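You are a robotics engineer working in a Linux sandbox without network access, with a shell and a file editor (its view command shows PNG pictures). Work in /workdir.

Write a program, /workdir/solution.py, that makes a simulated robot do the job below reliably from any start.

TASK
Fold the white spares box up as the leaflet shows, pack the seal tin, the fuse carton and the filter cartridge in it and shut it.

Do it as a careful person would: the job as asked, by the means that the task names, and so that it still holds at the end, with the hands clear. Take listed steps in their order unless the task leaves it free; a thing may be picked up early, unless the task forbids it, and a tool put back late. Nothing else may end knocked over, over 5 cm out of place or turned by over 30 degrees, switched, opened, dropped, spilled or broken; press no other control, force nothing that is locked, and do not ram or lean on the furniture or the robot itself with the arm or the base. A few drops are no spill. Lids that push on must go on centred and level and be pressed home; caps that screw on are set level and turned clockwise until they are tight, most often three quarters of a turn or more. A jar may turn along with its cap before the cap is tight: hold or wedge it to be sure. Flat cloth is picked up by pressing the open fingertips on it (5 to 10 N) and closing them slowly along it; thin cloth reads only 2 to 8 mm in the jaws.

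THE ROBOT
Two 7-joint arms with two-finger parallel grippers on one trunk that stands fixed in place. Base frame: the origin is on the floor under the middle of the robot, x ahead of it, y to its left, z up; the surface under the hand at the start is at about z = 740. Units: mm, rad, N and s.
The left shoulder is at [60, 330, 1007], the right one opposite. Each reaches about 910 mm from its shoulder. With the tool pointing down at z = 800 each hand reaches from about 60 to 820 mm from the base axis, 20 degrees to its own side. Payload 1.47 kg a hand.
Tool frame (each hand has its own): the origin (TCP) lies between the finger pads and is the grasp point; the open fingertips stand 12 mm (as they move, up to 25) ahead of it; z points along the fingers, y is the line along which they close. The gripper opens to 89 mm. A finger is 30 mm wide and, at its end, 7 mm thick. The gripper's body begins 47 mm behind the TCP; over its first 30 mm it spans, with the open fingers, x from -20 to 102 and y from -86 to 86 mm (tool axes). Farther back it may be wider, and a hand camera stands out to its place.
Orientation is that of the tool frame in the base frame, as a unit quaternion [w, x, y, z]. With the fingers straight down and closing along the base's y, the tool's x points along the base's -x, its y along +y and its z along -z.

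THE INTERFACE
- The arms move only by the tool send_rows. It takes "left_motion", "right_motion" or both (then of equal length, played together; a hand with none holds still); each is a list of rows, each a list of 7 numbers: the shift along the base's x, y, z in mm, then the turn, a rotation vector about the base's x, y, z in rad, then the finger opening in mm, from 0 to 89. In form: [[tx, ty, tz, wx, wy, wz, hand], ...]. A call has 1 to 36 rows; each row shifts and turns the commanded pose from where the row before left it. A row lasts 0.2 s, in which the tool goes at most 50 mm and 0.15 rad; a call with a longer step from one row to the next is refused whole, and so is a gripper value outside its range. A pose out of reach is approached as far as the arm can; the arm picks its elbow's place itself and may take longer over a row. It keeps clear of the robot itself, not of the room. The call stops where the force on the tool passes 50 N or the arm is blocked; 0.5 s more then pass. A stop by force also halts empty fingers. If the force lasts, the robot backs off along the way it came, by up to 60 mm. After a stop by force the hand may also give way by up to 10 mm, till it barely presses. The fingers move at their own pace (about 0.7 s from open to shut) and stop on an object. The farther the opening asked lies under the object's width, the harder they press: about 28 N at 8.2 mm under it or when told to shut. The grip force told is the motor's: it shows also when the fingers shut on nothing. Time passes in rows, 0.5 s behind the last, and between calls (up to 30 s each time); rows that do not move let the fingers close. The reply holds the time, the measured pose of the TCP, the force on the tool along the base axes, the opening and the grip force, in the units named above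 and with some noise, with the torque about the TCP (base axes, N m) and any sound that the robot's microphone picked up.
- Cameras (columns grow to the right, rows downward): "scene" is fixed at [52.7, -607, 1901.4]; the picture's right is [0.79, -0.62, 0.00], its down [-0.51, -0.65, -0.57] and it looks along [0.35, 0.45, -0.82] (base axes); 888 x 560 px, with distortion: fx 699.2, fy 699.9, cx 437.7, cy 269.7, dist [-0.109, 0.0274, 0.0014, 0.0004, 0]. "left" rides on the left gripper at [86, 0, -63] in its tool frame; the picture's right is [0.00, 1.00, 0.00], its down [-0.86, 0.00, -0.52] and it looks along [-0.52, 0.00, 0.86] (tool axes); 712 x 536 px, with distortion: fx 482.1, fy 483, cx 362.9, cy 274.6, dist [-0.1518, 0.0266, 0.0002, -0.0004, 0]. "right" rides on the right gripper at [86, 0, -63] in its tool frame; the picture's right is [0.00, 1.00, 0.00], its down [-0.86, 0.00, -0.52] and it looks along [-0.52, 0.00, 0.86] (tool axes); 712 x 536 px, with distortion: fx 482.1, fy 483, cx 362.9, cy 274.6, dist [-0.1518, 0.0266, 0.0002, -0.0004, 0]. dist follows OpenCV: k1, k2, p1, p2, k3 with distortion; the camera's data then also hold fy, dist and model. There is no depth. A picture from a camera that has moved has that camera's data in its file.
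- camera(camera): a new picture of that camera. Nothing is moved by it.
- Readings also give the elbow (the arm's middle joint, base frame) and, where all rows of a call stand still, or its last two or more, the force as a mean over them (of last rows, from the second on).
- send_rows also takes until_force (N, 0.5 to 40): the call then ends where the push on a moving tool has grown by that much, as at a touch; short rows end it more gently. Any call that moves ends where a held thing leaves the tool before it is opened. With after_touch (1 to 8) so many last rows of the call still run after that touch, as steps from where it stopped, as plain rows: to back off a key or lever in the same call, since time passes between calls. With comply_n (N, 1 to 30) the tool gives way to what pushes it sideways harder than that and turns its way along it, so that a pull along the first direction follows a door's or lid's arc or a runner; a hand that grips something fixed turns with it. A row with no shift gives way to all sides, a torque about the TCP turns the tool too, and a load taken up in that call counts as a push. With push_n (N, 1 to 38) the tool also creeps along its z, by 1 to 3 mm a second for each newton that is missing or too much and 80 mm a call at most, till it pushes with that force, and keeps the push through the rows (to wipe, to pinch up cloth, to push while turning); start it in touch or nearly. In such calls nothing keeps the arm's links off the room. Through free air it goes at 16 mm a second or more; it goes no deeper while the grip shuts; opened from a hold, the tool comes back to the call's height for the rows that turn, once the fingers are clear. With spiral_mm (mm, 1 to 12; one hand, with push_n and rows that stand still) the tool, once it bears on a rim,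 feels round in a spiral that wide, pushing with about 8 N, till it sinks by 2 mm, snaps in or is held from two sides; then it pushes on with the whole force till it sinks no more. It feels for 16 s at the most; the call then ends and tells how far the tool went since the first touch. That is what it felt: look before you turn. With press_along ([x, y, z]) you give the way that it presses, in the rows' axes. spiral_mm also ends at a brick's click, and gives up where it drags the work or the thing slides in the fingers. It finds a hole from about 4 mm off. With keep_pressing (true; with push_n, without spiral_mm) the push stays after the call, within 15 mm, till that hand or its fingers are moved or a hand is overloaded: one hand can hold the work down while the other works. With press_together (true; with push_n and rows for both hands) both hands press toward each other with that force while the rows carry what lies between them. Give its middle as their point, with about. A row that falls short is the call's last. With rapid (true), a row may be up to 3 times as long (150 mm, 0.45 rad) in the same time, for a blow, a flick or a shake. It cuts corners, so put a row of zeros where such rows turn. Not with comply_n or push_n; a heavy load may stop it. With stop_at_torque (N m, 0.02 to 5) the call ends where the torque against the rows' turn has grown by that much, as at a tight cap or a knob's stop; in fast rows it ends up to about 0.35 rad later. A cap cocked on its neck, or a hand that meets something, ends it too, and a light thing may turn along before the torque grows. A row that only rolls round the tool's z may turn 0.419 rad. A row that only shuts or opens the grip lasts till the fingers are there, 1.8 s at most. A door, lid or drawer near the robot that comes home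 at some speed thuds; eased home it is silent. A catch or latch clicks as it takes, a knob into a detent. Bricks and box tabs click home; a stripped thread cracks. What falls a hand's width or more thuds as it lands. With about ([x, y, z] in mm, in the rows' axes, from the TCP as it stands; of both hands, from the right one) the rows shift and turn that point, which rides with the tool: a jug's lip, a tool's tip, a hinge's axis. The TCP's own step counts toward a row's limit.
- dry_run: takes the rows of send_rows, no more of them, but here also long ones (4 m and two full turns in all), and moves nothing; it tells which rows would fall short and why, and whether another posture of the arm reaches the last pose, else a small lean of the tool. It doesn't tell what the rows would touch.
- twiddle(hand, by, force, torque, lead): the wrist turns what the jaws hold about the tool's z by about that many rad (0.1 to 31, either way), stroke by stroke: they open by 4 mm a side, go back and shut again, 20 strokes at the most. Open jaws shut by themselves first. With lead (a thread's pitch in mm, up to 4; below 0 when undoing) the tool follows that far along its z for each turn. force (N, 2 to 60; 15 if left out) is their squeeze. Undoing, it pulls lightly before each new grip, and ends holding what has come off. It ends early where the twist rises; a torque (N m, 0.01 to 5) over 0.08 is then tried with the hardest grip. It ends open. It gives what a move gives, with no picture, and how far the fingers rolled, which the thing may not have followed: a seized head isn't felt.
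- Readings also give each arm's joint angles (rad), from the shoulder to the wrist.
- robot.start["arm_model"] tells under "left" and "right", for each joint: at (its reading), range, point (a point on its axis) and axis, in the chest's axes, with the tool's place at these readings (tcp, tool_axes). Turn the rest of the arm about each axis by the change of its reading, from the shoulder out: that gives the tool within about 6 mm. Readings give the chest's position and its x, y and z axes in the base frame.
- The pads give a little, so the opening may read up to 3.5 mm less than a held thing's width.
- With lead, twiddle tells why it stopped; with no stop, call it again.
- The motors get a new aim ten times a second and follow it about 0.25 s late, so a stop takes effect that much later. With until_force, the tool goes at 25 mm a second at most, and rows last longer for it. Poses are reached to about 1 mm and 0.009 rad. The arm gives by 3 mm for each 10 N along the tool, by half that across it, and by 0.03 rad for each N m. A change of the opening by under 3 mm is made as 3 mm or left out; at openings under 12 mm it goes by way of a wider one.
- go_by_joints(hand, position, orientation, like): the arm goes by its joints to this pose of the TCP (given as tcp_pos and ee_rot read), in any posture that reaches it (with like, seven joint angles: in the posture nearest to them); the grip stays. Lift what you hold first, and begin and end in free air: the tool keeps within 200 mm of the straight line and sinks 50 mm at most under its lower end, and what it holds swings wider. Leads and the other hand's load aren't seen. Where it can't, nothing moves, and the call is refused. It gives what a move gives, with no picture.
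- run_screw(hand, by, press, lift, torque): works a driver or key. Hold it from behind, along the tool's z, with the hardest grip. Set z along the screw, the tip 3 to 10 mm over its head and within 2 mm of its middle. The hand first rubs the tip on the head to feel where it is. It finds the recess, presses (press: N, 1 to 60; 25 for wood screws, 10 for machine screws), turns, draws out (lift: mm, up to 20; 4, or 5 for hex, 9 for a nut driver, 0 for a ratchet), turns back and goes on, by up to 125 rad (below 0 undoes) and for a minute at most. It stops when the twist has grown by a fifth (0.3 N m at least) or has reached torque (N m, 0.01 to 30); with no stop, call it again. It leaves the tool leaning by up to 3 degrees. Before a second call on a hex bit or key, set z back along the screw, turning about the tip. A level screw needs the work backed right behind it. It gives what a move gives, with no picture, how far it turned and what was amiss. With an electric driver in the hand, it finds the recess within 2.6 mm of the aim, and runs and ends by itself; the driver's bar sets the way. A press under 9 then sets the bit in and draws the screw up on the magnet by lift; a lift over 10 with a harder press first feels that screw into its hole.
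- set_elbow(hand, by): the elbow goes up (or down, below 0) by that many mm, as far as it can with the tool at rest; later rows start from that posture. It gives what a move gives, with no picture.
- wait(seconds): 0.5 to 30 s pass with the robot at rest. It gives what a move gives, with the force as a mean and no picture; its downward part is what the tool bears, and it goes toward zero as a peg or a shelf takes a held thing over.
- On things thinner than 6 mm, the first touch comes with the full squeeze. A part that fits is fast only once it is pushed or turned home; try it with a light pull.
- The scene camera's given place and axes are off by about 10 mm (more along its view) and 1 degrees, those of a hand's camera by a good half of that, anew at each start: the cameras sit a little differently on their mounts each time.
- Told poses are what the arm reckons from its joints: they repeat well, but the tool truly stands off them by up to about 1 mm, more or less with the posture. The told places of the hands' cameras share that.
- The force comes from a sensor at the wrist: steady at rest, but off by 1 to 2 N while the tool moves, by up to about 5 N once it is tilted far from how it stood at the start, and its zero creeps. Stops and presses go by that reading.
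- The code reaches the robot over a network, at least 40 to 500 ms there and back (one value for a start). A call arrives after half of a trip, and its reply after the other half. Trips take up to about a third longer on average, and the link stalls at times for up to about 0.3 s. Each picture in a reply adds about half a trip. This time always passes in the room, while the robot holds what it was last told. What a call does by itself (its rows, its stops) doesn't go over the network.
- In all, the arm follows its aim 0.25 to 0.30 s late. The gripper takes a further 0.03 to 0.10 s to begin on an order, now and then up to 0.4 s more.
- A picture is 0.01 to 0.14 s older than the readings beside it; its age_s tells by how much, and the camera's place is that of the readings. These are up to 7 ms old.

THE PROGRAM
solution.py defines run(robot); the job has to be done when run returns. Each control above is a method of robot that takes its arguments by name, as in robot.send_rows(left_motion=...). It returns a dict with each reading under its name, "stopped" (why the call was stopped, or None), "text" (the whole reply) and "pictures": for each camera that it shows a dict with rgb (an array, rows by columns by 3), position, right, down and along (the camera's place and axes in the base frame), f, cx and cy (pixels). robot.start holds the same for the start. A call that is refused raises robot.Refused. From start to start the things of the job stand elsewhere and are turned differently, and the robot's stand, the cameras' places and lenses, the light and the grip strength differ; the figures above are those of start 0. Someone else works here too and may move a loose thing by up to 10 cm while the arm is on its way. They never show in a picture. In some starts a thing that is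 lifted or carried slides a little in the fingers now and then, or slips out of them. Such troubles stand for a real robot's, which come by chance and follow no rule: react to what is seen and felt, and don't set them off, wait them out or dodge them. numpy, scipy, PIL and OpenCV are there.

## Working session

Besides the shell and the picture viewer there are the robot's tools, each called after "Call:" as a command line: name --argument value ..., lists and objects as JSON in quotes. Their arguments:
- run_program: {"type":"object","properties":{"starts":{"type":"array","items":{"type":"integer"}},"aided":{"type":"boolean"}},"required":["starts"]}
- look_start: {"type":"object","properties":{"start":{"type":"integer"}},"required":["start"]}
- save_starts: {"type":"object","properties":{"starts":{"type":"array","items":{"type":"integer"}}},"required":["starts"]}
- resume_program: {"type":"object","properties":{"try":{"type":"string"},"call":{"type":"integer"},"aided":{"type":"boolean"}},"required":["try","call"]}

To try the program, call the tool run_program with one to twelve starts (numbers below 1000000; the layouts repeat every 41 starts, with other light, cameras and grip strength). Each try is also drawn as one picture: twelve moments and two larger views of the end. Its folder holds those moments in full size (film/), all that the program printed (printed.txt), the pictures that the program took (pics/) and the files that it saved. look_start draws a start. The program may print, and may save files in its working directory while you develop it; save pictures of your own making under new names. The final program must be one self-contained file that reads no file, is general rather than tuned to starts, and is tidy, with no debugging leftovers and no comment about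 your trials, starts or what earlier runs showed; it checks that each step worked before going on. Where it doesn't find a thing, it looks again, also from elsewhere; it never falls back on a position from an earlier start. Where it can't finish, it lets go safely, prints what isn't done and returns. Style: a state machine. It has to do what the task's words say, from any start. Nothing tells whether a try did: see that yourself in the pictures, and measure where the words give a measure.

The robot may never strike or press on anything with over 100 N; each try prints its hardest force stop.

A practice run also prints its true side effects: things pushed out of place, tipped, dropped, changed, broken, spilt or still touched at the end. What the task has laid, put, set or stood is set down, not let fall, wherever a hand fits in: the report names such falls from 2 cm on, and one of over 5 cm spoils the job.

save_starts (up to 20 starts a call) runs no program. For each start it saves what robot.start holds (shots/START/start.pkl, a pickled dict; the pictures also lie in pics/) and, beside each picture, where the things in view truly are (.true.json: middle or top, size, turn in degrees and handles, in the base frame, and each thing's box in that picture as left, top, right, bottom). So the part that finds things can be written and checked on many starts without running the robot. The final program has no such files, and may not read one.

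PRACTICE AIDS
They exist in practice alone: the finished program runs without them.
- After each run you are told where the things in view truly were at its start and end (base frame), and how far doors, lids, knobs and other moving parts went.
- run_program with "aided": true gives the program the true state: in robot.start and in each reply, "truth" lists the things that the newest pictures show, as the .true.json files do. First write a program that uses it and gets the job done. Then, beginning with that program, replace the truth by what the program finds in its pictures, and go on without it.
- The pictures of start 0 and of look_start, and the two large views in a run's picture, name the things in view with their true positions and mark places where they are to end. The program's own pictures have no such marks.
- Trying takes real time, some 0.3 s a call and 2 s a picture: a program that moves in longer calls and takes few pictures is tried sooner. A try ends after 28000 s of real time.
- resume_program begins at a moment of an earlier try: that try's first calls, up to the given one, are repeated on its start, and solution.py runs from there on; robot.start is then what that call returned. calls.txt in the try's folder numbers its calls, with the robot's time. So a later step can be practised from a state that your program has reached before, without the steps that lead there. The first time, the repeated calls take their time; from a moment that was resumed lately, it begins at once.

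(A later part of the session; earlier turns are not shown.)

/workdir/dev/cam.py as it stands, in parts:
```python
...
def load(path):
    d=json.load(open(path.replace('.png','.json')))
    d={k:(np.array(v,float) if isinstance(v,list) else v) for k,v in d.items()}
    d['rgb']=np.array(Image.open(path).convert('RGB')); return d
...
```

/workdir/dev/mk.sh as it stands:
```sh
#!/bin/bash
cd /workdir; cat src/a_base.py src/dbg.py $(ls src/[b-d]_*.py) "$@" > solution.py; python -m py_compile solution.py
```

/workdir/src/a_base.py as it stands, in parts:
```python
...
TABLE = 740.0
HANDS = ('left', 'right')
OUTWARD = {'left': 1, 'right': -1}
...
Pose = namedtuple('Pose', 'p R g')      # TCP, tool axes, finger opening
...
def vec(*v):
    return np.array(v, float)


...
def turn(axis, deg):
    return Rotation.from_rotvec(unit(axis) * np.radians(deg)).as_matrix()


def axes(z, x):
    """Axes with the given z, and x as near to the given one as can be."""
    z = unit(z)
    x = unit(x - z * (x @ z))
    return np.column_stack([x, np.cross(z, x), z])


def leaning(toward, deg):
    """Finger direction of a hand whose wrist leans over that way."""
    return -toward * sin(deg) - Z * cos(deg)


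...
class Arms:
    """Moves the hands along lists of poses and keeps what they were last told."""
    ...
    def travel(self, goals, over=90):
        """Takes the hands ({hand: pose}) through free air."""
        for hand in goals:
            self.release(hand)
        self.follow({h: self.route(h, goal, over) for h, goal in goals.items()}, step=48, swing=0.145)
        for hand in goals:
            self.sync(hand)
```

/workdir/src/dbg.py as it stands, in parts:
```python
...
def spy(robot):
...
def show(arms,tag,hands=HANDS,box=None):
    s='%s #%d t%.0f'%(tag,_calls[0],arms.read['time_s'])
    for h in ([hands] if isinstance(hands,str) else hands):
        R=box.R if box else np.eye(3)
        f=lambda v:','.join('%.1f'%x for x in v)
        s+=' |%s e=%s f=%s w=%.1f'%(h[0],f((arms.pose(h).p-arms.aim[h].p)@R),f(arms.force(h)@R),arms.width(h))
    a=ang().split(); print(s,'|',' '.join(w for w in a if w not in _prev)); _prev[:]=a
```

View /workdir/tmp/a.png

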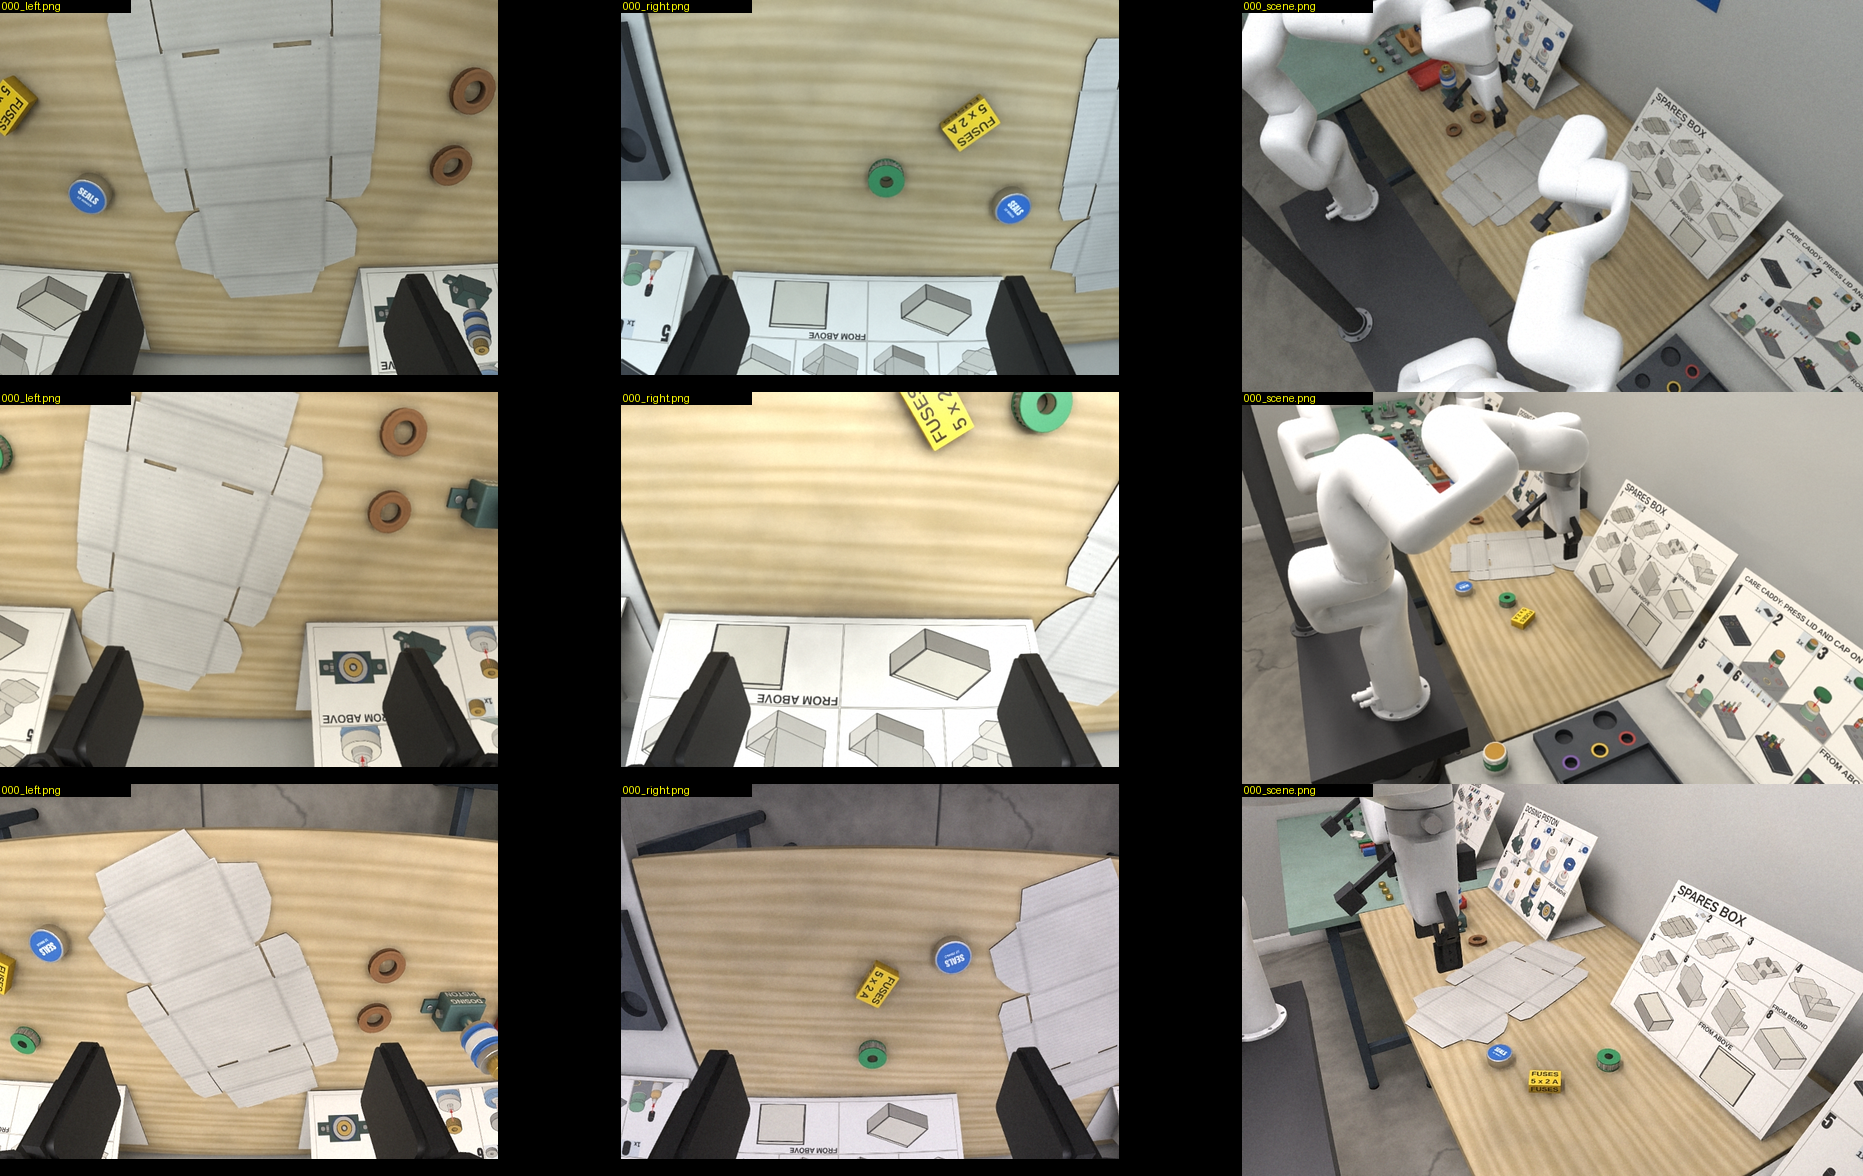

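```bash
cd /workdir; python - <<'E'
import json,glob,numpy as np
names=set()
for s in range(30):
    T={}
    for f in glob.glob('shots/%d/pics/*.true.json'%s):
        for t in json.load(open(f))['things']: T[t['name']]=t
    names|=set(T)
    b=T['white spares box']
    o=[(n,[int(v) for v in t.get('centre',t.get('top'))[:2]],t.get('yaw')) for n,t in sorted(T.items()) if not n.startswith('white') and n not in('seal tin','fuse carton','filter cartridge')]
    print(s,b['centre'],(b['yaw']+270)%360-180,b['size'],[(n[:14],c)+((y,) if 'leaf' in n else ()) for n,c,y in o])
print(names)
E
```

```text
0 [449.0, 150.0, 741.0] 6.0 [163.0, 133.0, 3.0] []
1 [456.0, 159.0, 741.0] -14.0 [163.0, 133.0, 3.0] []
2 [550.0, 147.0, 741.0] -9.0 [163.0, 133.0, 3.0] [('worn seal', [422, 388])]
3 [635.0, 233.0, 741.0] -157.0 [163.0, 133.0, 3.0] [('follower plate', [592, 563]), ('knurled piston', [592, 563]), ('worn seal', [522, 438])]
4 [507.0, 108.0, 741.0] -18.0 [163.0, 133.0, 3.0] [('box leaflet', [821, -294], -90.0)]
5 [455.0, 99.0, 741.0] -8.0 [163.0, 133.0, 3.0] [('worn seal', [562, 338])]
6 [564.0, 133.0, 741.0] -15.0 [163.0, 133.0, 3.0] [('follower plate', [542, 463]), ('knurled piston', [542, 463]), ('new seal', [542, 463]), ('worn seal', [472, 338])]
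7 [473.0, 129.0, 741.0] 7.0 [163.0, 133.0, 3.0] [('worn seal', [562, 388])]
8 [552.0, 152.0, 741.0] -16.0 [163.0, 133.0, 3.0] [('worn seal', [422, 388])]
9 [577.0, -41.0, 741.0] 46.0 [163.0, 133.0, 3.0] [('knurled piston', [592, 413]), ('worn seal', [522, 288])]
10 [529.0, 168.0, 741.0] -16.0 [163.0, 133.0, 3.0] [('follower plate', [542, 513]), ('worn seal', [472, 388])]
11 [446.0, 20.0, 741.0] 5.0 [163.0, 133.0, 3.0] [('grease tub', [332, -620])]
12 [483.0, 100.0, 741.0] -17.0 [163.0, 133.0, 3.0] [('box leaflet', [700, -293], -91.0), ('new seal', [442, 463]), ('worn seal', [372, 338])]
13 [384.0, -74.0, 741.0] 29.0 [163.0, 133.0, 3.0] []
14 [530.0, 95.0, 741.0] 25.0 [163.0, 133.0, 3.0] [('worn seal', [572, 338])]
15 [441.0, 52.0, 741.0] -10.0 [163.0, 133.0, 3.0] [('follower plate', [492, 413]), ('guide ring', [492, 413]), ('knurled piston', [492, 413]), ('new seal', [492, 413]), ('worn seal', [512, 288])]
16 [522.0, 93.0, 741.0] 5.0 [163.0, 133.0, 3.0] [('box leaflet', [771, -244], -90.0)]
17 [484.0, 144.0, 741.0] 18.0 [163.0, 133.0, 3.0] [('box leaflet', [754, -222], -90.0), ('follower plate', [492, 513]), ('knurled piston', [492, 513]), ('new seal', [492, 513]), ('worn seal', [422, 388])]
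18 [460.0, 173.0, 741.0] 6.0 [163.0, 133.0, 3.0] [('knurled piston', [492, 513]), ('worn seal', [422, 388])]
19 [497.0, 161.0, 741.0] -13.0 [163.0, 133.0, 3.0] []
20 [580.0, 123.0, 741.0] 156.0 [163.0, 133.0, 3.0] [('box leaflet', [821, -244], -90.0), ('worn seal', [472, 388])]
21 [385.0, 100.0, 741.0] 2.0 [163.0, 133.0, 3.0] [('box leaflet', [749, -278], -87.0)]
22 [522.0, 235.0, 741.0] 14.0 [163.0, 133.0, 3.0] [('follower plate', [542, 613]), ('guide ring', [542, 613]), ('knurled piston', [542, 613]), ('new seal', [542, 613]), ('worn seal', [562, 488])]
23 [530.0, 202.0, 741.0] 4.0 [163.0, 133.0, 3.0] [('box leaflet', [763, -165], -81.0), ('worn seal', [472, 438])]
24 [420.0, 84.0, 741.0] -18.0 [163.0, 133.0, 3.0] []
25 [493.0, 204.0, 741.0] 3.0 [163.0, 133.0, 3.0] [('worn seal', [522, 438])]
26 [539.0, 55.0, 741.0] -2.0 [163.0, 133.0, 3.0] [('worn seal', [522, 288])]
27 [505.0, 71.0, 741.0] 26.0 [163.0, 133.0, 3.0] []
28 [569.0, 183.0, 741.0] -5.0 [163.0, 133.0, 3.0] [('box leaflet', [839, -216], -85.0), ('worn seal', [522, 388])]
29 [490.0, 116.0, 741.0] 18.0 [163.0, 133.0, 3.0] [('box leaflet', [812, -177], -91.0)]
{'filter cartridge', 'white spares box left back ear', 'box leaflet', 'white spares box lid', 'fuse carton', 'white spares box back wall', 'white spares box inside', 'worn seal', 'white spares box inner wall', 'white spares box right lid wing', 'white spares box wall top', 'white spares box front wall', 'white spares box lid flap', 'white spares box left side', 'new seal', 'white spares box right side', 'seal tin', 'white spares box right front ear', 'white spares box left front ear', 'grease tub', 'follower plate', 'guide ring', 'white spares box right back ear', 'knurled piston nut', 'white spares box left lid wing', 'white spares box'}
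```

```bash
cd /workdir; mkdir -p old; cp src/c_fold.py src/d_lid.py old/; cat > dev/g1.py <<'E'

def view_pose(x, y, height, heading, tilt):
    side = turn(Z, heading) @ X
    R = axes(leaning(-side, 31 - tilt), side)
    return Pose(vec(x, y, TABLE + height) - R @ vec(86, 0, -63), R, 89)
def run(robot):
    robot=spy(robot); arms=Arms(robot)
    park={h:view_pose(430,420*OUTWARD[h],460,0,10) for h in HANDS}
    def go(g):
        arms.travel(g,over=300)
    go({'left':view_pose(540,250,500,0,0),'right':view_pose(540,-170,500,0,0)})
    robot.camera(camera='left'); robot.camera(camera='right')
    go({'left':view_pose(500,280,420,80,22),'right':park['right']}); robot.camera(camera='left')
    go({'left':view_pose(520,90,420,-80,0)}); robot.camera(camera='left')
    go({'left':park['left'],'right':view_pose(470,-120,400,-80,26)}); robot.camera(camera='right')
    go({'right':view_pose(500,70,420,80,0)}); robot.camera(camera='right')
    show(arms,'end')
E
dev/mk.sh dev/g1.py
```

```text
(no output)
```

Call:
run_program --starts '[0,1,2,3,4,5,6,7,8,9,10,11]' --aided true

```text
start 0: the program ran to its end; ended at 27 s after 11 calls; force stops 0; side effects: none; picture: runs/045_start0/film.png
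truly, at the start (base frame, mm): white spares box middle [449.0, 150.0, 741.0], turned -84.0 degrees; seal tin middle [550.0, -46.0, 750.0], turned 47.0 degrees; white spares box inside top [450.0, 151.0, 743.0], turned -84.0 degrees; fuse carton middle [438.0, -118.0, 750.0], turned -50.0 degrees; filter cartridge middle [510.0, -211.0, 750.0], turned -146.0 degrees; white spares box front wall middle [357.0, 141.0, 741.0], turned to -0.0 degrees (shut 90.0, open 0.0); white spares box left side middle [438.0, 257.0, 741.0], turned to -0.0 degrees (shut 90.0, open 0.0); white spares box back wall middle [540.0, 160.0, 741.0], turned to -0.0 degrees (shut 90.0, open 0.0); white spares box wall top middle [328.0, 138.0, 741.0], turned to -0.0 degrees (shut 90.0, open 0.0); white spares box right side middle [460.0, 44.0, 741.0], turned to -0.0 degrees (shut 90.0, open 0.0); white spares box left front ear middle [346.0, 247.0, 741.0], turned to -0.0 degrees (shut 90.0, open 0.0); white spares box inner wall middle [300.0, 135.0, 741.0], turned to -0.0 degrees (shut 90.0, open 0.0); white spares box right front ear middle [368.0, 35.0, 741.0], turned to -0.0 degrees (shut 90.0, open 0.0); white spares box left back ear middle [529.0, 266.0, 741.0], turned to 0.0 degrees (shut 90.0, open 0.0); white spares box right back ear middle [551.0, 53.0, 741.0], turned to 0.0 degrees (shut 90.0, open 0.0); white spares box lid middle [627.0, 169.0, 741.0], turned to -0.0 degrees (shut 90.0, open 0.0)
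truly, at the end (base frame, mm): white spares box middle [449.0, 150.0, 741.0], turned -84.0 degrees; seal tin middle [550.0, -46.0, 750.0], turned 47.0 degrees; white spares box inside top [450.0, 151.0, 743.0], turned -84.0 degrees; fuse carton middle [438.0, -118.0, 750.0], turned -50.0 degrees; filter cartridge middle [510.0, -211.0, 750.0], turned -146.0 degrees; knurled piston nut middle [492.0, 513.0, 872.0], turned -90.0 degrees; follower plate middle [492.0, 513.0, 858.0], turned 90.0 degrees; new seal middle [492.0, 513.0, 847.0], turned 90.0 degrees; guide ring middle [492.0, 513.0, 834.0], turned 90.0 degrees; white spares box right side middle [460.0, 44.0, 741.0], turned to -0.0 degrees (shut 90.0, open 0.0); white spares box right back ear middle [551.0, 53.0, 741.0], turned to 0.0 degrees (shut 90.0, open 0.0); new seal middle [492.0, 513.0, 820.0], turned 90.0 degrees; white spares box right front ear middle [368.0, 35.0, 741.0], turned to -0.0 degrees (shut 90.0, open 0.0); white spares box back wall middle [540.0, 160.0, 741.0], turned to -0.0 degrees (shut 90.0, open 0.0); white spares box right lid wing middle [640.0, 74.0, 741.0], turned to 0.0 degrees (shut 90.0, open 0.0); white spares box front wall middle [357.0, 141.0, 741.0], turned to -0.0 degrees (shut 90.0, open 0.0)
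truly, parts that move: white spares box front wall turns from 90 (shut) to 0 (open) degrees: -0 at the start, -0 to -0 on the way, -0 at the end; white spares box left side turns from 90 (shut) to 0 (open) degrees: -0 at the start, -0 to -0 on the way, -0 at the end; white spares box back wall turns from 90 (shut) to 0 (open) degrees: -0 at the start, -0 to -0 on the way, -0 at the end; white spares box wall top turns from 90 (shut) to 0 (open) degrees: -0 at the start, -0 to -0 on the way, -0 at the end; white spares box right side turns from 90 (shut) to 0 (open) degrees: -0 at the start, -0 to -0 on the way, -0 at the end; white spares box left front ear turns from 90 (shut) to 0 (open) degrees: -0 at the start, -0 to -0 on the way, -0 at the end; white spares box inner wall turns from 90 (shut) to 0 (open) degrees: -0 at the start, -0 to -0 on the way, -0 at the end; white spares box right front ear turns from 90 (shut) to 0 (open) degrees: -0 at the start, -0 to -0 on the way, -0 at the end
end #11 t26 |l e=0.4,-0.5,-0.1 f=0.0,-0.1,-0.2 w=88.9 |r e=0.0,0.0,0.0 f=0.1,-0.1,-0.3 w=88.9 | @449,150,6

start 1: the program ran to its end; ended at 25 s after 11 calls; force stops 0; side effects: none; picture: runs/045_start1/film.png
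truly, at the start (base frame, mm): white spares box middle [456.0, 159.0, 741.0], turned -104.0 degrees; seal tin middle [355.0, -111.0, 750.0], turned -165.0 degrees; white spares box inside top [457.0, 158.0, 743.0], turned -104.0 degrees; fuse carton middle [629.0, -131.0, 750.0], turned 78.0 degrees; filter cartridge middle [553.0, -98.0, 750.0], turned -35.0 degrees; white spares box front wall middle [366.0, 181.0, 741.0], turned to -0.0 degrees (shut 90.0, open 0.0); white spares box wall top middle [338.0, 188.0, 741.0], turned to -0.0 degrees (shut 90.0, open 0.0); white spares box left front ear middle [392.0, 285.0, 741.0], turned to -0.0 degrees (shut 90.0, open 0.0); white spares box left side middle [482.0, 262.0, 741.0], turned to -0.0 degrees (shut 90.0, open 0.0); white spares box inner wall middle [310.0, 195.0, 741.0], turned to -0.0 degrees (shut 90.0, open 0.0); white spares box right front ear middle [340.0, 77.0, 741.0], turned to -0.0 degrees (shut 90.0, open 0.0); white spares box back wall middle [545.0, 136.0, 741.0], turned to -0.0 degrees (shut 90.0, open 0.0); white spares box right side middle [429.0, 55.0, 741.0], turned to -0.0 degrees (shut 90.0, open 0.0); white spares box left back ear middle [571.0, 240.0, 741.0], turned to 0.0 degrees (shut 90.0, open 0.0); white spares box right back ear middle [518.0, 32.0, 741.0], turned to 0.0 degrees (shut 90.0, open 0.0); white spares box right lid wing middle [609.0, 21.0, 741.0], turned to 0.0 degrees (shut 90.0, open 0.0)
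truly, at the end (base frame, mm): white spares box middle [456.0, 159.0, 741.0], turned -104.0 degrees; seal tin middle [355.0, -111.0, 750.0], turned -165.0 degrees; white spares box inside top [457.0, 158.0, 743.0], turned -104.0 degrees; fuse carton middle [629.0, -131.0, 750.0], turned 78.0 degrees; filter cartridge middle [553.0, -98.0, 750.0], turned -35.0 degrees; white spares box right back ear middle [518.0, 32.0, 741.0], turned to 0.0 degrees (shut 90.0, open 0.0); knurled piston nut middle [542.0, 563.0, 872.0], turned -90.0 degrees; white spares box right side middle [429.0, 55.0, 741.0], turned to -0.0 degrees (shut 90.0, open 0.0); follower plate middle [542.0, 563.0, 858.0], turned 90.0 degrees; white spares box right lid wing middle [609.0, 21.0, 741.0], turned to 0.0 degrees (shut 90.0, open 0.0); white spares box back wall middle [545.0, 136.0, 741.0], turned to -0.0 degrees (shut 90.0, open 0.0); new seal middle [542.0, 563.0, 847.0], turned 90.0 degrees; guide ring middle [542.0, 563.0, 834.0], turned 90.0 degrees; white spares box right front ear middle [340.0, 77.0, 741.0], turned to -0.0 degrees (shut 90.0, open 0.0); white spares box lid middle [629.0, 115.0, 741.0], turned to -0.0 degrees (shut 90.0, open 0.0); new seal middle [542.0, 563.0, 820.0], turned 90.0 degrees
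truly, parts that move: white spares box front wall turns from 90 (shut) to 0 (open) degrees: -0 at the start, -0 to -0 on the way, -0 at the end; white spares box wall top turns from 90 (shut) to 0 (open) degrees: -0 at the start, -0 to -0 on the way, -0 at the end; white spares box left front ear turns from 90 (shut) to 0 (open) degrees: -0 at the start, -0 to -0 on the way, -0 at the end; white spares box left side turns from 90 (shut) to 0 (open) degrees: -0 at the start, -0 to -0 on the way, -0 at the end; white spares box inner wall turns from 90 (shut) to 0 (open) degrees: -0 at the start, -0 to -0 on the way, -0 at the end; white spares box right front ear turns from 90 (shut) to 0 (open) degrees: -0 at the start, -0 to -0 on the way, -0 at the end; white spares box back wall turns from 90 (shut) to 0 (open) degrees: -0 at the start, -0 to -0 on the way, -0 at the end; white spares box right side turns from 90 (shut) to 0 (open) degrees: -0 at the start, -0 to -0 on the way, -0 at the end
end #11 t25 |l e=0.1,-0.2,0.0 f=-0.6,-0.1,-0.6 w=88.9 |r e=0.0,0.0,0.0 f=-0.3,0.9,0.2 w=88.9 | @456,159,-14

start 2: the program ran to its end; ended at 24 s after 11 calls; force stops 0; side effects: none; picture: runs/045_start2/film.png
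truly, at the start (base frame, mm): white spares box middle [550.0, 147.0, 741.0], turned -99.0 degrees; seal tin middle [473.0, -130.0, 750.0], turned -126.0 degrees; white spares box inside top [551.0, 147.0, 743.0], turned -99.0 degrees; fuse carton middle [432.0, -51.0, 750.0], turned -22.0 degrees; filter cartridge middle [560.0, -172.0, 750.0], turned -38.0 degrees; white spares box front wall middle [459.0, 161.0, 741.0], turned to -0.0 degrees (shut 90.0, open 0.0); white spares box wall top middle [430.0, 165.0, 741.0], turned to -0.0 degrees (shut 90.0, open 0.0); white spares box inner wall middle [402.0, 170.0, 741.0], turned to -0.0 degrees (shut 90.0, open 0.0); white spares box right front ear middle [442.0, 55.0, 741.0], turned to -0.0 degrees (shut 90.0, open 0.0); white spares box left front ear middle [475.0, 267.0, 741.0], turned to -0.0 degrees (shut 90.0, open 0.0); white spares box right side middle [534.0, 41.0, 741.0], turned to -0.0 degrees (shut 90.0, open 0.0); white spares box left side middle [566.0, 253.0, 741.0], turned to -0.0 degrees (shut 90.0, open 0.0); white spares box back wall middle [641.0, 133.0, 741.0], turned to -0.0 degrees (shut 90.0, open 0.0); white spares box right back ear middle [624.0, 27.0, 741.0], turned to 0.0 degrees (shut 90.0, open 0.0); white spares box left back ear middle [657.0, 239.0, 741.0], turned to 0.0 degrees (shut 90.0, open 0.0); worn seal middle [422.0, 388.0, 745.0], turned 90.0 degrees
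truly, at the end (base frame, mm): white spares box middle [550.0, 147.0, 741.0], turned -99.0 degrees; seal tin middle [473.0, -130.0, 750.0], turned -126.0 degrees; white spares box inside top [551.0, 147.0, 743.0], turned -99.0 degrees; fuse carton middle [432.0, -51.0, 750.0], turned -22.0 degrees; filter cartridge middle [560.0, -172.0, 750.0], turned -38.0 degrees; knurled piston nut middle [492.0, 513.0, 872.0], turned -90.0 degrees; follower plate middle [492.0, 513.0, 858.0], turned 90.0 degrees; new seal middle [492.0, 513.0, 847.0], turned 90.0 degrees; guide ring middle [492.0, 513.0, 834.0], turned 90.0 degrees; white spares box right side middle [534.0, 41.0, 741.0], turned to -0.0 degrees (shut 90.0, open 0.0); white spares box right front ear middle [442.0, 55.0, 741.0], turned to -0.0 degrees (shut 90.0, open 0.0); new seal middle [492.0, 513.0, 820.0], turned 90.0 degrees; white spares box right back ear middle [624.0, 27.0, 741.0], turned to 0.0 degrees (shut 90.0, open 0.0); white spares box front wall middle [459.0, 161.0, 741.0], turned to -0.0 degrees (shut 90.0, open 0.0); white spares box wall top middle [430.0, 165.0, 741.0], turned to -0.0 degrees (shut 90.0, open 0.0); white spares box inner wall middle [402.0, 170.0, 741.0], turned to -0.0 degrees (shut 90.0, open 0.0)
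truly, parts that move: white spares box front wall turns from 90 (shut) to 0 (open) degrees: -0 at the start, -0 to -0 on the way, -0 at the end; white spares box wall top turns from 90 (shut) to 0 (open) degrees: -0 at the start, -0 to -0 on the way, -0 at the end; white spares box inner wall turns from 90 (shut) to 0 (open) degrees: -0 at the start, -0 to -0 on the way, -0 at the end; white spares box right front ear turns from 90 (shut) to 0 (open) degrees: -0 at the start, -0 to -0 on the way, -0 at the end; white spares box left front ear turns from 90 (shut) to 0 (open) degrees: -0 at the start, -0 to -0 on the way, -0 at the end; white spares box right side turns from 90 (shut) to 0 (open) degrees: -0 at the start, -0 to -0 on the way, -0 at the end; white spares box left side turns from 90 (shut) to 0 (open) degrees: -0 at the start, -0 to -0 on the way, -0 at the end; white spares box back wall turns from 90 (shut) to 0 (open) degrees: -0 at the start, -0 to -0 on the way, -0 at the end
end #11 t24 |l e=1.2,-0.6,0.2 f=0.2,0.2,-0.4 w=88.7 |r e=0.0,0.0,0.0 f=-0.4,0.1,0.2 w=88.7 | @550,147,-9

start 3: the program ran to its end; ended at 26 s after 11 calls; force stops 0; side effects: none; picture: runs/045_start3/film.png
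truly, at the start (base frame, mm): white spares box middle [635.0, 233.0, 741.0], turned 113.0 degrees; seal tin middle [485.0, -15.0, 750.0], turned -65.0 degrees; white spares box inside top [633.0, 233.0, 743.0], turned 113.0 degrees; fuse carton middle [530.0, -113.0, 750.0], turned -30.0 degrees; filter cartridge middle [660.0, -119.0, 750.0], turned -80.0 degrees; white spares box right lid wing middle [430.0, 251.0, 741.0], turned to 0.0 degrees (shut 90.0, open 0.0); white spares box lid middle [470.0, 164.0, 741.0], turned to -0.0 degrees (shut 90.0, open 0.0); white spares box lid flap middle [394.0, 132.0, 741.0], turned to 0.0 degrees (shut 90.0, open 0.0); white spares box right back ear middle [509.0, 297.0, 741.0], turned to 0.0 degrees (shut 90.0, open 0.0); white spares box back wall middle [550.0, 198.0, 741.0], turned to -0.0 degrees (shut 90.0, open 0.0); white spares box left lid wing middle [504.0, 74.0, 741.0], turned to 0.0 degrees (shut 90.0, open 0.0); white spares box right side middle [593.0, 332.0, 741.0], turned to -0.0 degrees (shut 90.0, open 0.0); worn seal middle [522.0, 438.0, 745.0], turned 90.0 degrees; white spares box left back ear middle [592.0, 99.0, 741.0], turned to 0.0 degrees (shut 90.0, open 0.0); knurled piston nut middle [592.0, 563.0, 872.0], turned -90.0 degrees; follower plate middle [592.0, 563.0, 858.0], turned 90.0 degrees
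truly, at the end (base frame, mm): white spares box middle [635.0, 233.0, 741.0], turned 113.0 degrees; seal tin middle [485.0, -15.0, 750.0], turned -65.0 degrees; white spares box inside top [633.0, 233.0, 743.0], turned 113.0 degrees; fuse carton middle [530.0, -113.0, 750.0], turned -30.0 degrees; filter cartridge middle [660.0, -119.0, 750.0], turned -80.0 degrees; white spares box left lid wing middle [504.0, 74.0, 741.0], turned to 0.0 degrees (shut 90.0, open 0.0); white spares box left back ear middle [592.0, 99.0, 741.0], turned to 0.0 degrees (shut 90.0, open 0.0); white spares box lid middle [470.0, 164.0, 741.0], turned to -0.0 degrees (shut 90.0, open 0.0); white spares box lid flap middle [394.0, 132.0, 741.0], turned to 0.0 degrees (shut 90.0, open 0.0); white spares box back wall middle [550.0, 198.0, 741.0], turned to -0.0 degrees (shut 90.0, open 0.0); new seal middle [592.0, 563.0, 847.0], turned 90.0 degrees; guide ring middle [592.0, 563.0, 834.0], turned 90.0 degrees; white spares box left side middle [676.0, 135.0, 741.0], turned to -0.0 degrees (shut 90.0, open 0.0); new seal middle [592.0, 563.0, 820.0], turned 90.0 degrees; white spares box right lid wing middle [430.0, 251.0, 741.0], turned to 0.0 degrees (shut 90.0, open 0.0); worn seal middle [522.0, 438.0, 745.0], turned 90.0 degrees
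truly, parts that move: white spares box right lid wing turns from 90 (shut) to 0 (open) degrees: 0 at the start, 0 to 0 on the way, 0 at the end; white spares box lid turns from 90 (shut) to 0 (open) degrees: -0 at the start, -0 to -0 on the way, -0 at the end; white spares box lid flap turns from 90 (shut) to 0 (open) degrees: 0 at the start, 0 to 0 on the way, 0 at the end; white spares box right back ear turns from 90 (shut) to 0 (open) degrees: 0 at the start, 0 to 0 on the way, 0 at the end; white spares box back wall turns from 90 (shut) to 0 (open) degrees: -0 at the start, -0 to -0 on the way, -0 at the end; white spares box left lid wing turns from 90 (shut) to 0 (open) degrees: 0 at the start, 0 to 0 on the way, 0 at the end; white spares box right side turns from 90 (shut) to 0 (open) degrees: -0 at the start, -0 to -0 on the way, -0 at the end; white spares box left back ear turns from 90 (shut) to 0 (open) degrees: 0 at the start, 0 to 0 on the way, 0 at the end
end #11 t25 |l e=-0.3,0.0,0.1 f=0.9,0.4,0.8 w=88.7 |r e=0.0,0.0,0.0 f=0.3,-0.1,0.1 w=88.7 | @635,233,-157

start 4: the program ran to its end; ended at 23 s after 11 calls; force stops 0; side effects: none; picture: runs/045_start4/film.png
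truly, at the start (base frame, mm): white spares box middle [507.0, 108.0, 741.0], turned -108.0 degrees; seal tin middle [595.0, -245.0, 750.0], turned -118.0 degrees; white spares box inside top [508.0, 108.0, 743.0], turned -108.0 degrees; fuse carton middle [344.0, -96.0, 750.0], turned 85.0 degrees; filter cartridge middle [460.0, -141.0, 750.0], turned -129.0 degrees; white spares box right front ear middle [385.0, 35.0, 741.0], turned to -0.0 degrees (shut 90.0, open 0.0); white spares box wall top middle [391.0, 146.0, 741.0], turned to -0.0 degrees (shut 90.0, open 0.0); white spares box front wall middle [419.0, 137.0, 741.0], turned to -0.0 degrees (shut 90.0, open 0.0); white spares box inner wall middle [364.0, 155.0, 741.0], turned to -0.0 degrees (shut 90.0, open 0.0); white spares box right side middle [473.0, 6.0, 741.0], turned to -0.0 degrees (shut 90.0, open 0.0); white spares box left front ear middle [452.0, 239.0, 741.0], turned to -0.0 degrees (shut 90.0, open 0.0); white spares box right back ear middle [561.0, -22.0, 741.0], turned to 0.0 degrees (shut 90.0, open 0.0); white spares box left side middle [540.0, 210.0, 741.0], turned to -0.0 degrees (shut 90.0, open 0.0); white spares box back wall middle [594.0, 80.0, 741.0], turned to -0.0 degrees (shut 90.0, open 0.0); white spares box right lid wing middle [650.0, -39.0, 741.0], turned to 0.0 degrees (shut 90.0, open 0.0); box leaflet middle [821.0, -294.0, 873.0], turned -90.0 degrees
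truly, at the end (base frame, mm): white spares box middle [507.0, 108.0, 741.0], turned -108.0 degrees; seal tin middle [595.0, -245.0, 750.0], turned -118.0 degrees; white spares box inside top [508.0, 108.0, 743.0], turned -108.0 degrees; fuse carton middle [344.0, -96.0, 750.0], turned 85.0 degrees; filter cartridge middle [460.0, -141.0, 750.0], turned -129.0 degrees; white spares box right side middle [473.0, 6.0, 741.0], turned to -0.0 degrees (shut 90.0, open 0.0); guide ring middle [542.0, 463.0, 834.0], turned 90.0 degrees; white spares box right back ear middle [561.0, -22.0, 741.0], turned to 0.0 degrees (shut 90.0, open 0.0); new seal middle [542.0, 463.0, 820.0], turned 90.0 degrees; white spares box right front ear middle [385.0, 35.0, 741.0], turned to -0.0 degrees (shut 90.0, open 0.0); white spares box back wall middle [594.0, 80.0, 741.0], turned to -0.0 degrees (shut 90.0, open 0.0); white spares box front wall middle [419.0, 137.0, 741.0], turned to -0.0 degrees (shut 90.0, open 0.0); white spares box wall top middle [391.0, 146.0, 741.0], turned to -0.0 degrees (shut 90.0, open 0.0); white spares box right lid wing middle [650.0, -39.0, 741.0], turned to 0.0 degrees (shut 90.0, open 0.0); white spares box inner wall middle [364.0, 155.0, 741.0], turned to -0.0 degrees (shut 90.0, open 0.0); white spares box lid middle [677.0, 53.0, 741.0], turned to -0.0 degrees (shut 90.0, open 0.0)
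truly, parts that move: white spares box right front ear turns from 90 (shut) to 0 (open) degrees: -0 at the start, -0 to -0 on the way, -0 at the end; white spares box wall top turns from 90 (shut) to 0 (open) degrees: -0 at the start, -0 to -0 on the way, -0 at the end; white spares box front wall turns from 90 (shut) to 0 (open) degrees: -0 at the start, -0 to -0 on the way, -0 at the end; white spares box inner wall turns from 90 (shut) to 0 (open) degrees: -0 at the start, -0 to -0 on the way, -0 at the end; white spares box right side turns from 90 (shut) to 0 (open) degrees: -0 at the start, -0 to -0 on the way, -0 at the end; white spares box left front ear turns from 90 (shut) to 0 (open) degrees: -0 at the start, -0 to -0 on the way, -0 at the end; white spares box right back ear turns from 90 (shut) to 0 (open) degrees: 0 at the start, 0 to 0 on the way, 0 at the end; white spares box left side turns from 90 (shut) to 0 (open) degrees: -0 at the start, -0 to -0 on the way, -0 at the end
end #11 t23 |l e=0.4,-0.4,-0.3 f=0.2,0.1,0.3 w=88.8 |r e=0.0,0.0,0.0 f=0.1,0.2,-0.1 w=88.8 | @507,108,-18

start 5: the program ran to its end; ended at 26 s after 11 calls; force stops 0; side effects: none; picture: runs/045_start5/film.png
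truly, at the start (base frame, mm): white spares box middle [455.0, 99.0, 741.0], turned -98.0 degrees; seal tin middle [652.0, -258.0, 750.0], turned 94.0 degrees; white spares box inside top [457.0, 99.0, 743.0], turned -98.0 degrees; fuse carton middle [421.0, -93.0, 750.0], turned 115.0 degrees; filter cartridge middle [389.0, -227.0, 750.0], turned 43.0 degrees; white spares box left side middle [470.0, 205.0, 741.0], turned to -0.0 degrees (shut 90.0, open 0.0); white spares box left front ear middle [378.0, 217.0, 741.0], turned to -0.0 degrees (shut 90.0, open 0.0); white spares box left back ear middle [561.0, 193.0, 741.0], turned to 0.0 degrees (shut 90.0, open 0.0); white spares box front wall middle [364.0, 111.0, 741.0], turned to -0.0 degrees (shut 90.0, open 0.0); white spares box back wall middle [547.0, 87.0, 741.0], turned to -0.0 degrees (shut 90.0, open 0.0); white spares box wall top middle [335.0, 115.0, 741.0], turned to -0.0 degrees (shut 90.0, open 0.0); worn seal middle [472.0, 338.0, 745.0], turned 90.0 degrees; white spares box inner wall middle [307.0, 119.0, 741.0], turned to -0.0 degrees (shut 90.0, open 0.0); worn seal middle [562.0, 338.0, 745.0], turned 90.0 degrees; white spares box right side middle [441.0, -7.0, 741.0], turned to -0.0 degrees (shut 90.0, open 0.0); white spares box left lid wing middle [649.0, 169.0, 741.0], turned to 0.0 degrees (shut 90.0, open 0.0)
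truly, at the end (base frame, mm): white spares box middle [455.0, 99.0, 741.0], turned -98.0 degrees; seal tin middle [652.0, -258.0, 750.0], turned 94.0 degrees; white spares box inside top [457.0, 99.0, 743.0], turned -98.0 degrees; fuse carton middle [421.0, -93.0, 750.0], turned 115.0 degrees; filter cartridge middle [389.0, -227.0, 750.0], turned 43.0 degrees; knurled piston nut middle [542.0, 463.0, 872.0], turned -90.0 degrees; follower plate middle [542.0, 463.0, 858.0], turned 90.0 degrees; new seal middle [542.0, 463.0, 847.0], turned 90.0 degrees; white spares box right side middle [441.0, -7.0, 741.0], turned to -0.0 degrees (shut 90.0, open 0.0); white spares box right back ear middle [532.0, -19.0, 741.0], turned to 0.0 degrees (shut 90.0, open 0.0); guide ring middle [542.0, 463.0, 834.0], turned 90.0 degrees; white spares box back wall middle [547.0, 87.0, 741.0], turned to -0.0 degrees (shut 90.0, open 0.0); new seal middle [542.0, 463.0, 820.0], turned 90.0 degrees; white spares box right lid wing middle [623.0, -21.0, 741.0], turned to 0.0 degrees (shut 90.0, open 0.0); white spares box right front ear middle [349.0, 5.0, 741.0], turned to -0.0 degrees (shut 90.0, open 0.0); white spares box lid middle [633.0, 75.0, 741.0], turned to -0.0 degrees (shut 90.0, open 0.0)
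truly, parts that move: white spares box left side turns from 90 (shut) to 0 (open) degrees: -0 at the start, -0 to -0 on the way, -0 at the end; white spares box left front ear turns from 90 (shut) to 0 (open) degrees: -0 at the start, -0 to -0 on the way, -0 at the end; white spares box left back ear turns from 90 (shut) to 0 (open) degrees: 0 at the start, 0 to 0 on the way, 0 at the end; white spares box front wall turns from 90 (shut) to 0 (open) degrees: -0 at the start, -0 to -0 on the way, -0 at the end; white spares box back wall turns from 90 (shut) to 0 (open) degrees: -0 at the start, -0 to -0 on the way, -0 at the end; white spares box wall top turns from 90 (shut) to 0 (open) degrees: -0 at the start, -0 to -0 on the way, -0 at the end; white spares box inner wall turns from 90 (shut) to 0 (open) degrees: -0 at the start, -0 to -0 on the way, -0 at the end; white spares box right side turns from 90 (shut) to 0 (open) degrees: -0 at the start, -0 to -0 on the way, -0 at the end
end #11 t25 |l e=0.1,-0.1,0.1 f=-0.7,0.2,0.1 w=88.7 |r e=0.0,0.0,0.0 f=0.6,0.3,1.0 w=88.7 | @455,99,-8

start 6: the program ran to its end; ended at 24 s after 11 calls; force stops 0; side effects: none; picture: runs/045_start6/film.png
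truly, at the start (base frame, mm): white spares box middle [564.0, 133.0, 741.0], turned -105.0 degrees; seal tin middle [361.0, -179.0, 750.0], turned 114.0 degrees; white spares box inside top [566.0, 132.0, 743.0], turned -105.0 degrees; fuse carton middle [483.0, -184.0, 750.0], turned -169.0 degrees; filter cartridge middle [531.0, -260.0, 750.0], turned 1.0 degrees; white spares box inner wall middle [419.0, 171.0, 741.0], turned to -0.0 degrees (shut 90.0, open 0.0); white spares box wall top middle [447.0, 163.0, 741.0], turned to -0.0 degrees (shut 90.0, open 0.0); white spares box front wall middle [475.0, 156.0, 741.0], turned to -0.0 degrees (shut 90.0, open 0.0); white spares box left front ear middle [501.0, 260.0, 741.0], turned to -0.0 degrees (shut 90.0, open 0.0); white spares box right front ear middle [447.0, 53.0, 741.0], turned to -0.0 degrees (shut 90.0, open 0.0); knurled piston nut middle [542.0, 463.0, 872.0], turned -90.0 degrees; worn seal middle [472.0, 338.0, 745.0], turned 90.0 degrees; follower plate middle [542.0, 463.0, 858.0], turned 90.0 degrees; white spares box left side middle [591.0, 236.0, 741.0], turned to -0.0 degrees (shut 90.0, open 0.0); new seal middle [542.0, 463.0, 847.0], turned 90.0 degrees; white spares box right side middle [537.0, 29.0, 741.0], turned to -0.0 degrees (shut 90.0, open 0.0)
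truly, at the end (base frame, mm): white spares box middle [564.0, 133.0, 741.0], turned -105.0 degrees; seal tin middle [361.0, -179.0, 750.0], turned 114.0 degrees; white spares box inside top [566.0, 132.0, 743.0], turned -105.0 degrees; fuse carton middle [483.0, -184.0, 750.0], turned -169.0 degrees; filter cartridge middle [531.0, -260.0, 750.0], turned 1.0 degrees; knurled piston nut middle [542.0, 463.0, 872.0], turned -90.0 degrees; follower plate middle [542.0, 463.0, 858.0], turned 90.0 degrees; new seal middle [542.0, 463.0, 847.0], turned 90.0 degrees; white spares box right side middle [537.0, 29.0, 741.0], turned to -0.0 degrees (shut 90.0, open 0.0); white spares box right front ear middle [447.0, 53.0, 741.0], turned to -0.0 degrees (shut 90.0, open 0.0); guide ring middle [542.0, 463.0, 834.0], turned 90.0 degrees; new seal middle [542.0, 463.0, 820.0], turned 90.0 degrees; white spares box front wall middle [475.0, 156.0, 741.0], turned to -0.0 degrees (shut 90.0, open 0.0); white spares box right back ear middle [626.0, 6.0, 741.0], turned to 0.0 degrees (shut 90.0, open 0.0); white spares box wall top middle [447.0, 163.0, 741.0], turned to -0.0 degrees (shut 90.0, open 0.0); white spares box inner wall middle [419.0, 171.0, 741.0], turned to -0.0 degrees (shut 90.0, open 0.0)
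truly, parts that move: white spares box inner wall turns from 90 (shut) to 0 (open) degrees: -0 at the start, -0 to -0 on the way, -0 at the end; white spares box wall top turns from 90 (shut) to 0 (open) degrees: -0 at the start, -0 to -0 on the way, -0 at the end; white spares box front wall turns from 90 (shut) to 0 (open) degrees: -0 at the start, -0 to -0 on the way, -0 at the end; white spares box left front ear turns from 90 (shut) to 0 (open) degrees: -0 at the start, -0 to -0 on the way, -0 at the end; white spares box right front ear turns from 90 (shut) to 0 (open) degrees: -0 at the start, -0 to -0 on the way, -0 at the end; white spares box left side turns from 90 (shut) to 0 (open) degrees: -0 at the start, -0 to -0 on the way, -0 at the end; white spares box right side turns from 90 (shut) to 0 (open) degrees: -0 at the start, -0 to -0 on the way, -0 at the end; white spares box back wall turns from 90 (shut) to 0 (open) degrees: -0 at the start, -0 to -0 on the way, -0 at the end
end #11 t24 |l e=0.3,-0.4,-0.1 f=0.2,-0.4,0.1 w=88.9 |r e=0.0,0.0,0.0 f=-0.2,-0.3,-0.5 w=88.9 | @564,133,-15

start 7: the program ran to its end; ended at 25 s after 11 calls; force stops 0; side effects: none; picture: runs/045_start7/film.png
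truly, at the start (base frame, mm): white spares box middle [473.0, 129.0, 741.0], turned -83.0 degrees; seal tin middle [398.0, -76.0, 750.0], turned -81.0 degrees; white spares box inside top [475.0, 129.0, 743.0], turned -83.0 degrees; fuse carton middle [490.0, -64.0, 750.0], turned 64.0 degrees; filter cartridge middle [483.0, -192.0, 750.0], turned 33.0 degrees; white spares box left back ear middle [551.0, 247.0, 741.0], turned to 0.0 degrees (shut 90.0, open 0.0); white spares box back wall middle [564.0, 140.0, 741.0], turned to -0.0 degrees (shut 90.0, open 0.0); white spares box left side middle [460.0, 236.0, 741.0], turned to -0.0 degrees (shut 90.0, open 0.0); white spares box left lid wing middle [642.0, 247.0, 741.0], turned to 0.0 degrees (shut 90.0, open 0.0); white spares box lid middle [651.0, 151.0, 741.0], turned to -0.0 degrees (shut 90.0, open 0.0); white spares box right back ear middle [577.0, 34.0, 741.0], turned to 0.0 degrees (shut 90.0, open 0.0); white spares box left front ear middle [368.0, 224.0, 741.0], turned to -0.0 degrees (shut 90.0, open 0.0); white spares box front wall middle [381.0, 118.0, 741.0], turned to -0.0 degrees (shut 90.0, open 0.0); worn seal middle [562.0, 388.0, 745.0], turned 90.0 degrees; white spares box right side middle [486.0, 23.0, 741.0], turned to -0.0 degrees (shut 90.0, open 0.0); white spares box right lid wing middle [665.0, 56.0, 741.0], turned to 0.0 degrees (shut 90.0, open 0.0)
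truly, at the end (base frame, mm): white spares box middle [473.0, 129.0, 741.0], turned -83.0 degrees; seal tin middle [398.0, -76.0, 750.0], turned -81.0 degrees; white spares box inside top [475.0, 129.0, 743.0], turned -83.0 degrees; fuse carton middle [490.0, -64.0, 750.0], turned 64.0 degrees; filter cartridge middle [483.0, -192.0, 750.0], turned 33.0 degrees; white spares box right side middle [486.0, 23.0, 741.0], turned to -0.0 degrees (shut 90.0, open 0.0); white spares box right back ear middle [577.0, 34.0, 741.0], turned to 0.0 degrees (shut 90.0, open 0.0); white spares box right front ear middle [394.0, 12.0, 741.0], turned to -0.0 degrees (shut 90.0, open 0.0); white spares box back wall middle [564.0, 140.0, 741.0], turned to -0.0 degrees (shut 90.0, open 0.0); white spares box front wall middle [381.0, 118.0, 741.0], turned to -0.0 degrees (shut 90.0, open 0.0); white spares box wall top middle [353.0, 114.0, 741.0], turned to -0.0 degrees (shut 90.0, open 0.0); white spares box right lid wing middle [665.0, 56.0, 741.0], turned to 0.0 degrees (shut 90.0, open 0.0); white spares box inner wall middle [324.0, 111.0, 741.0], turned to -0.0 degrees (shut 90.0, open 0.0); white spares box lid middle [651.0, 151.0, 741.0], turned to -0.0 degrees (shut 90.0, open 0.0); worn seal middle [472.0, 388.0, 745.0], turned 90.0 degrees; white spares box left side middle [460.0, 236.0, 741.0], turned to -0.0 degrees (shut 90.0, open 0.0)
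truly, parts that move: white spares box left back ear turns from 90 (shut) to 0 (open) degrees: 0 at the start, 0 to 0 on the way, 0 at the end; white spares box back wall turns from 90 (shut) to 0 (open) degrees: -0 at the start, -0 to -0 on the way, -0 at the end; white spares box left side turns from 90 (shut) to 0 (open) degrees: -0 at the start, -0 to -0 on the way, -0 at the end; white spares box left lid wing turns from 90 (shut) to 0 (open) degrees: 0 at the start, 0 to 0 on the way, 0 at the end; white spares box lid turns from 90 (shut) to 0 (open) degrees: -0 at the start, -0 to -0 on the way, -0 at the end; white spares box right back ear turns from 90 (shut) to 0 (open) degrees: 0 at the start, 0 to 0 on the way, 0 at the end; white spares box left front ear turns from 90 (shut) to 0 (open) degrees: -0 at the start, -0 to -0 on the way, -0 at the end; white spares box front wall turns from 90 (shut) to 0 (open) degrees: -0 at the start, -0 to -0 on the way, -0 at the end
end #11 t24 |l e=0.0,0.0,0.0 f=-0.3,0.1,0.4 w=88.7 |r e=0.0,0.0,0.0 f=-0.2,0.9,0.5 w=88.7 | @473,129,7

start 8: the program ran to its end; ended at 25 s after 11 calls; force stops 0; side effects: none; picture: runs/045_start8/film.png
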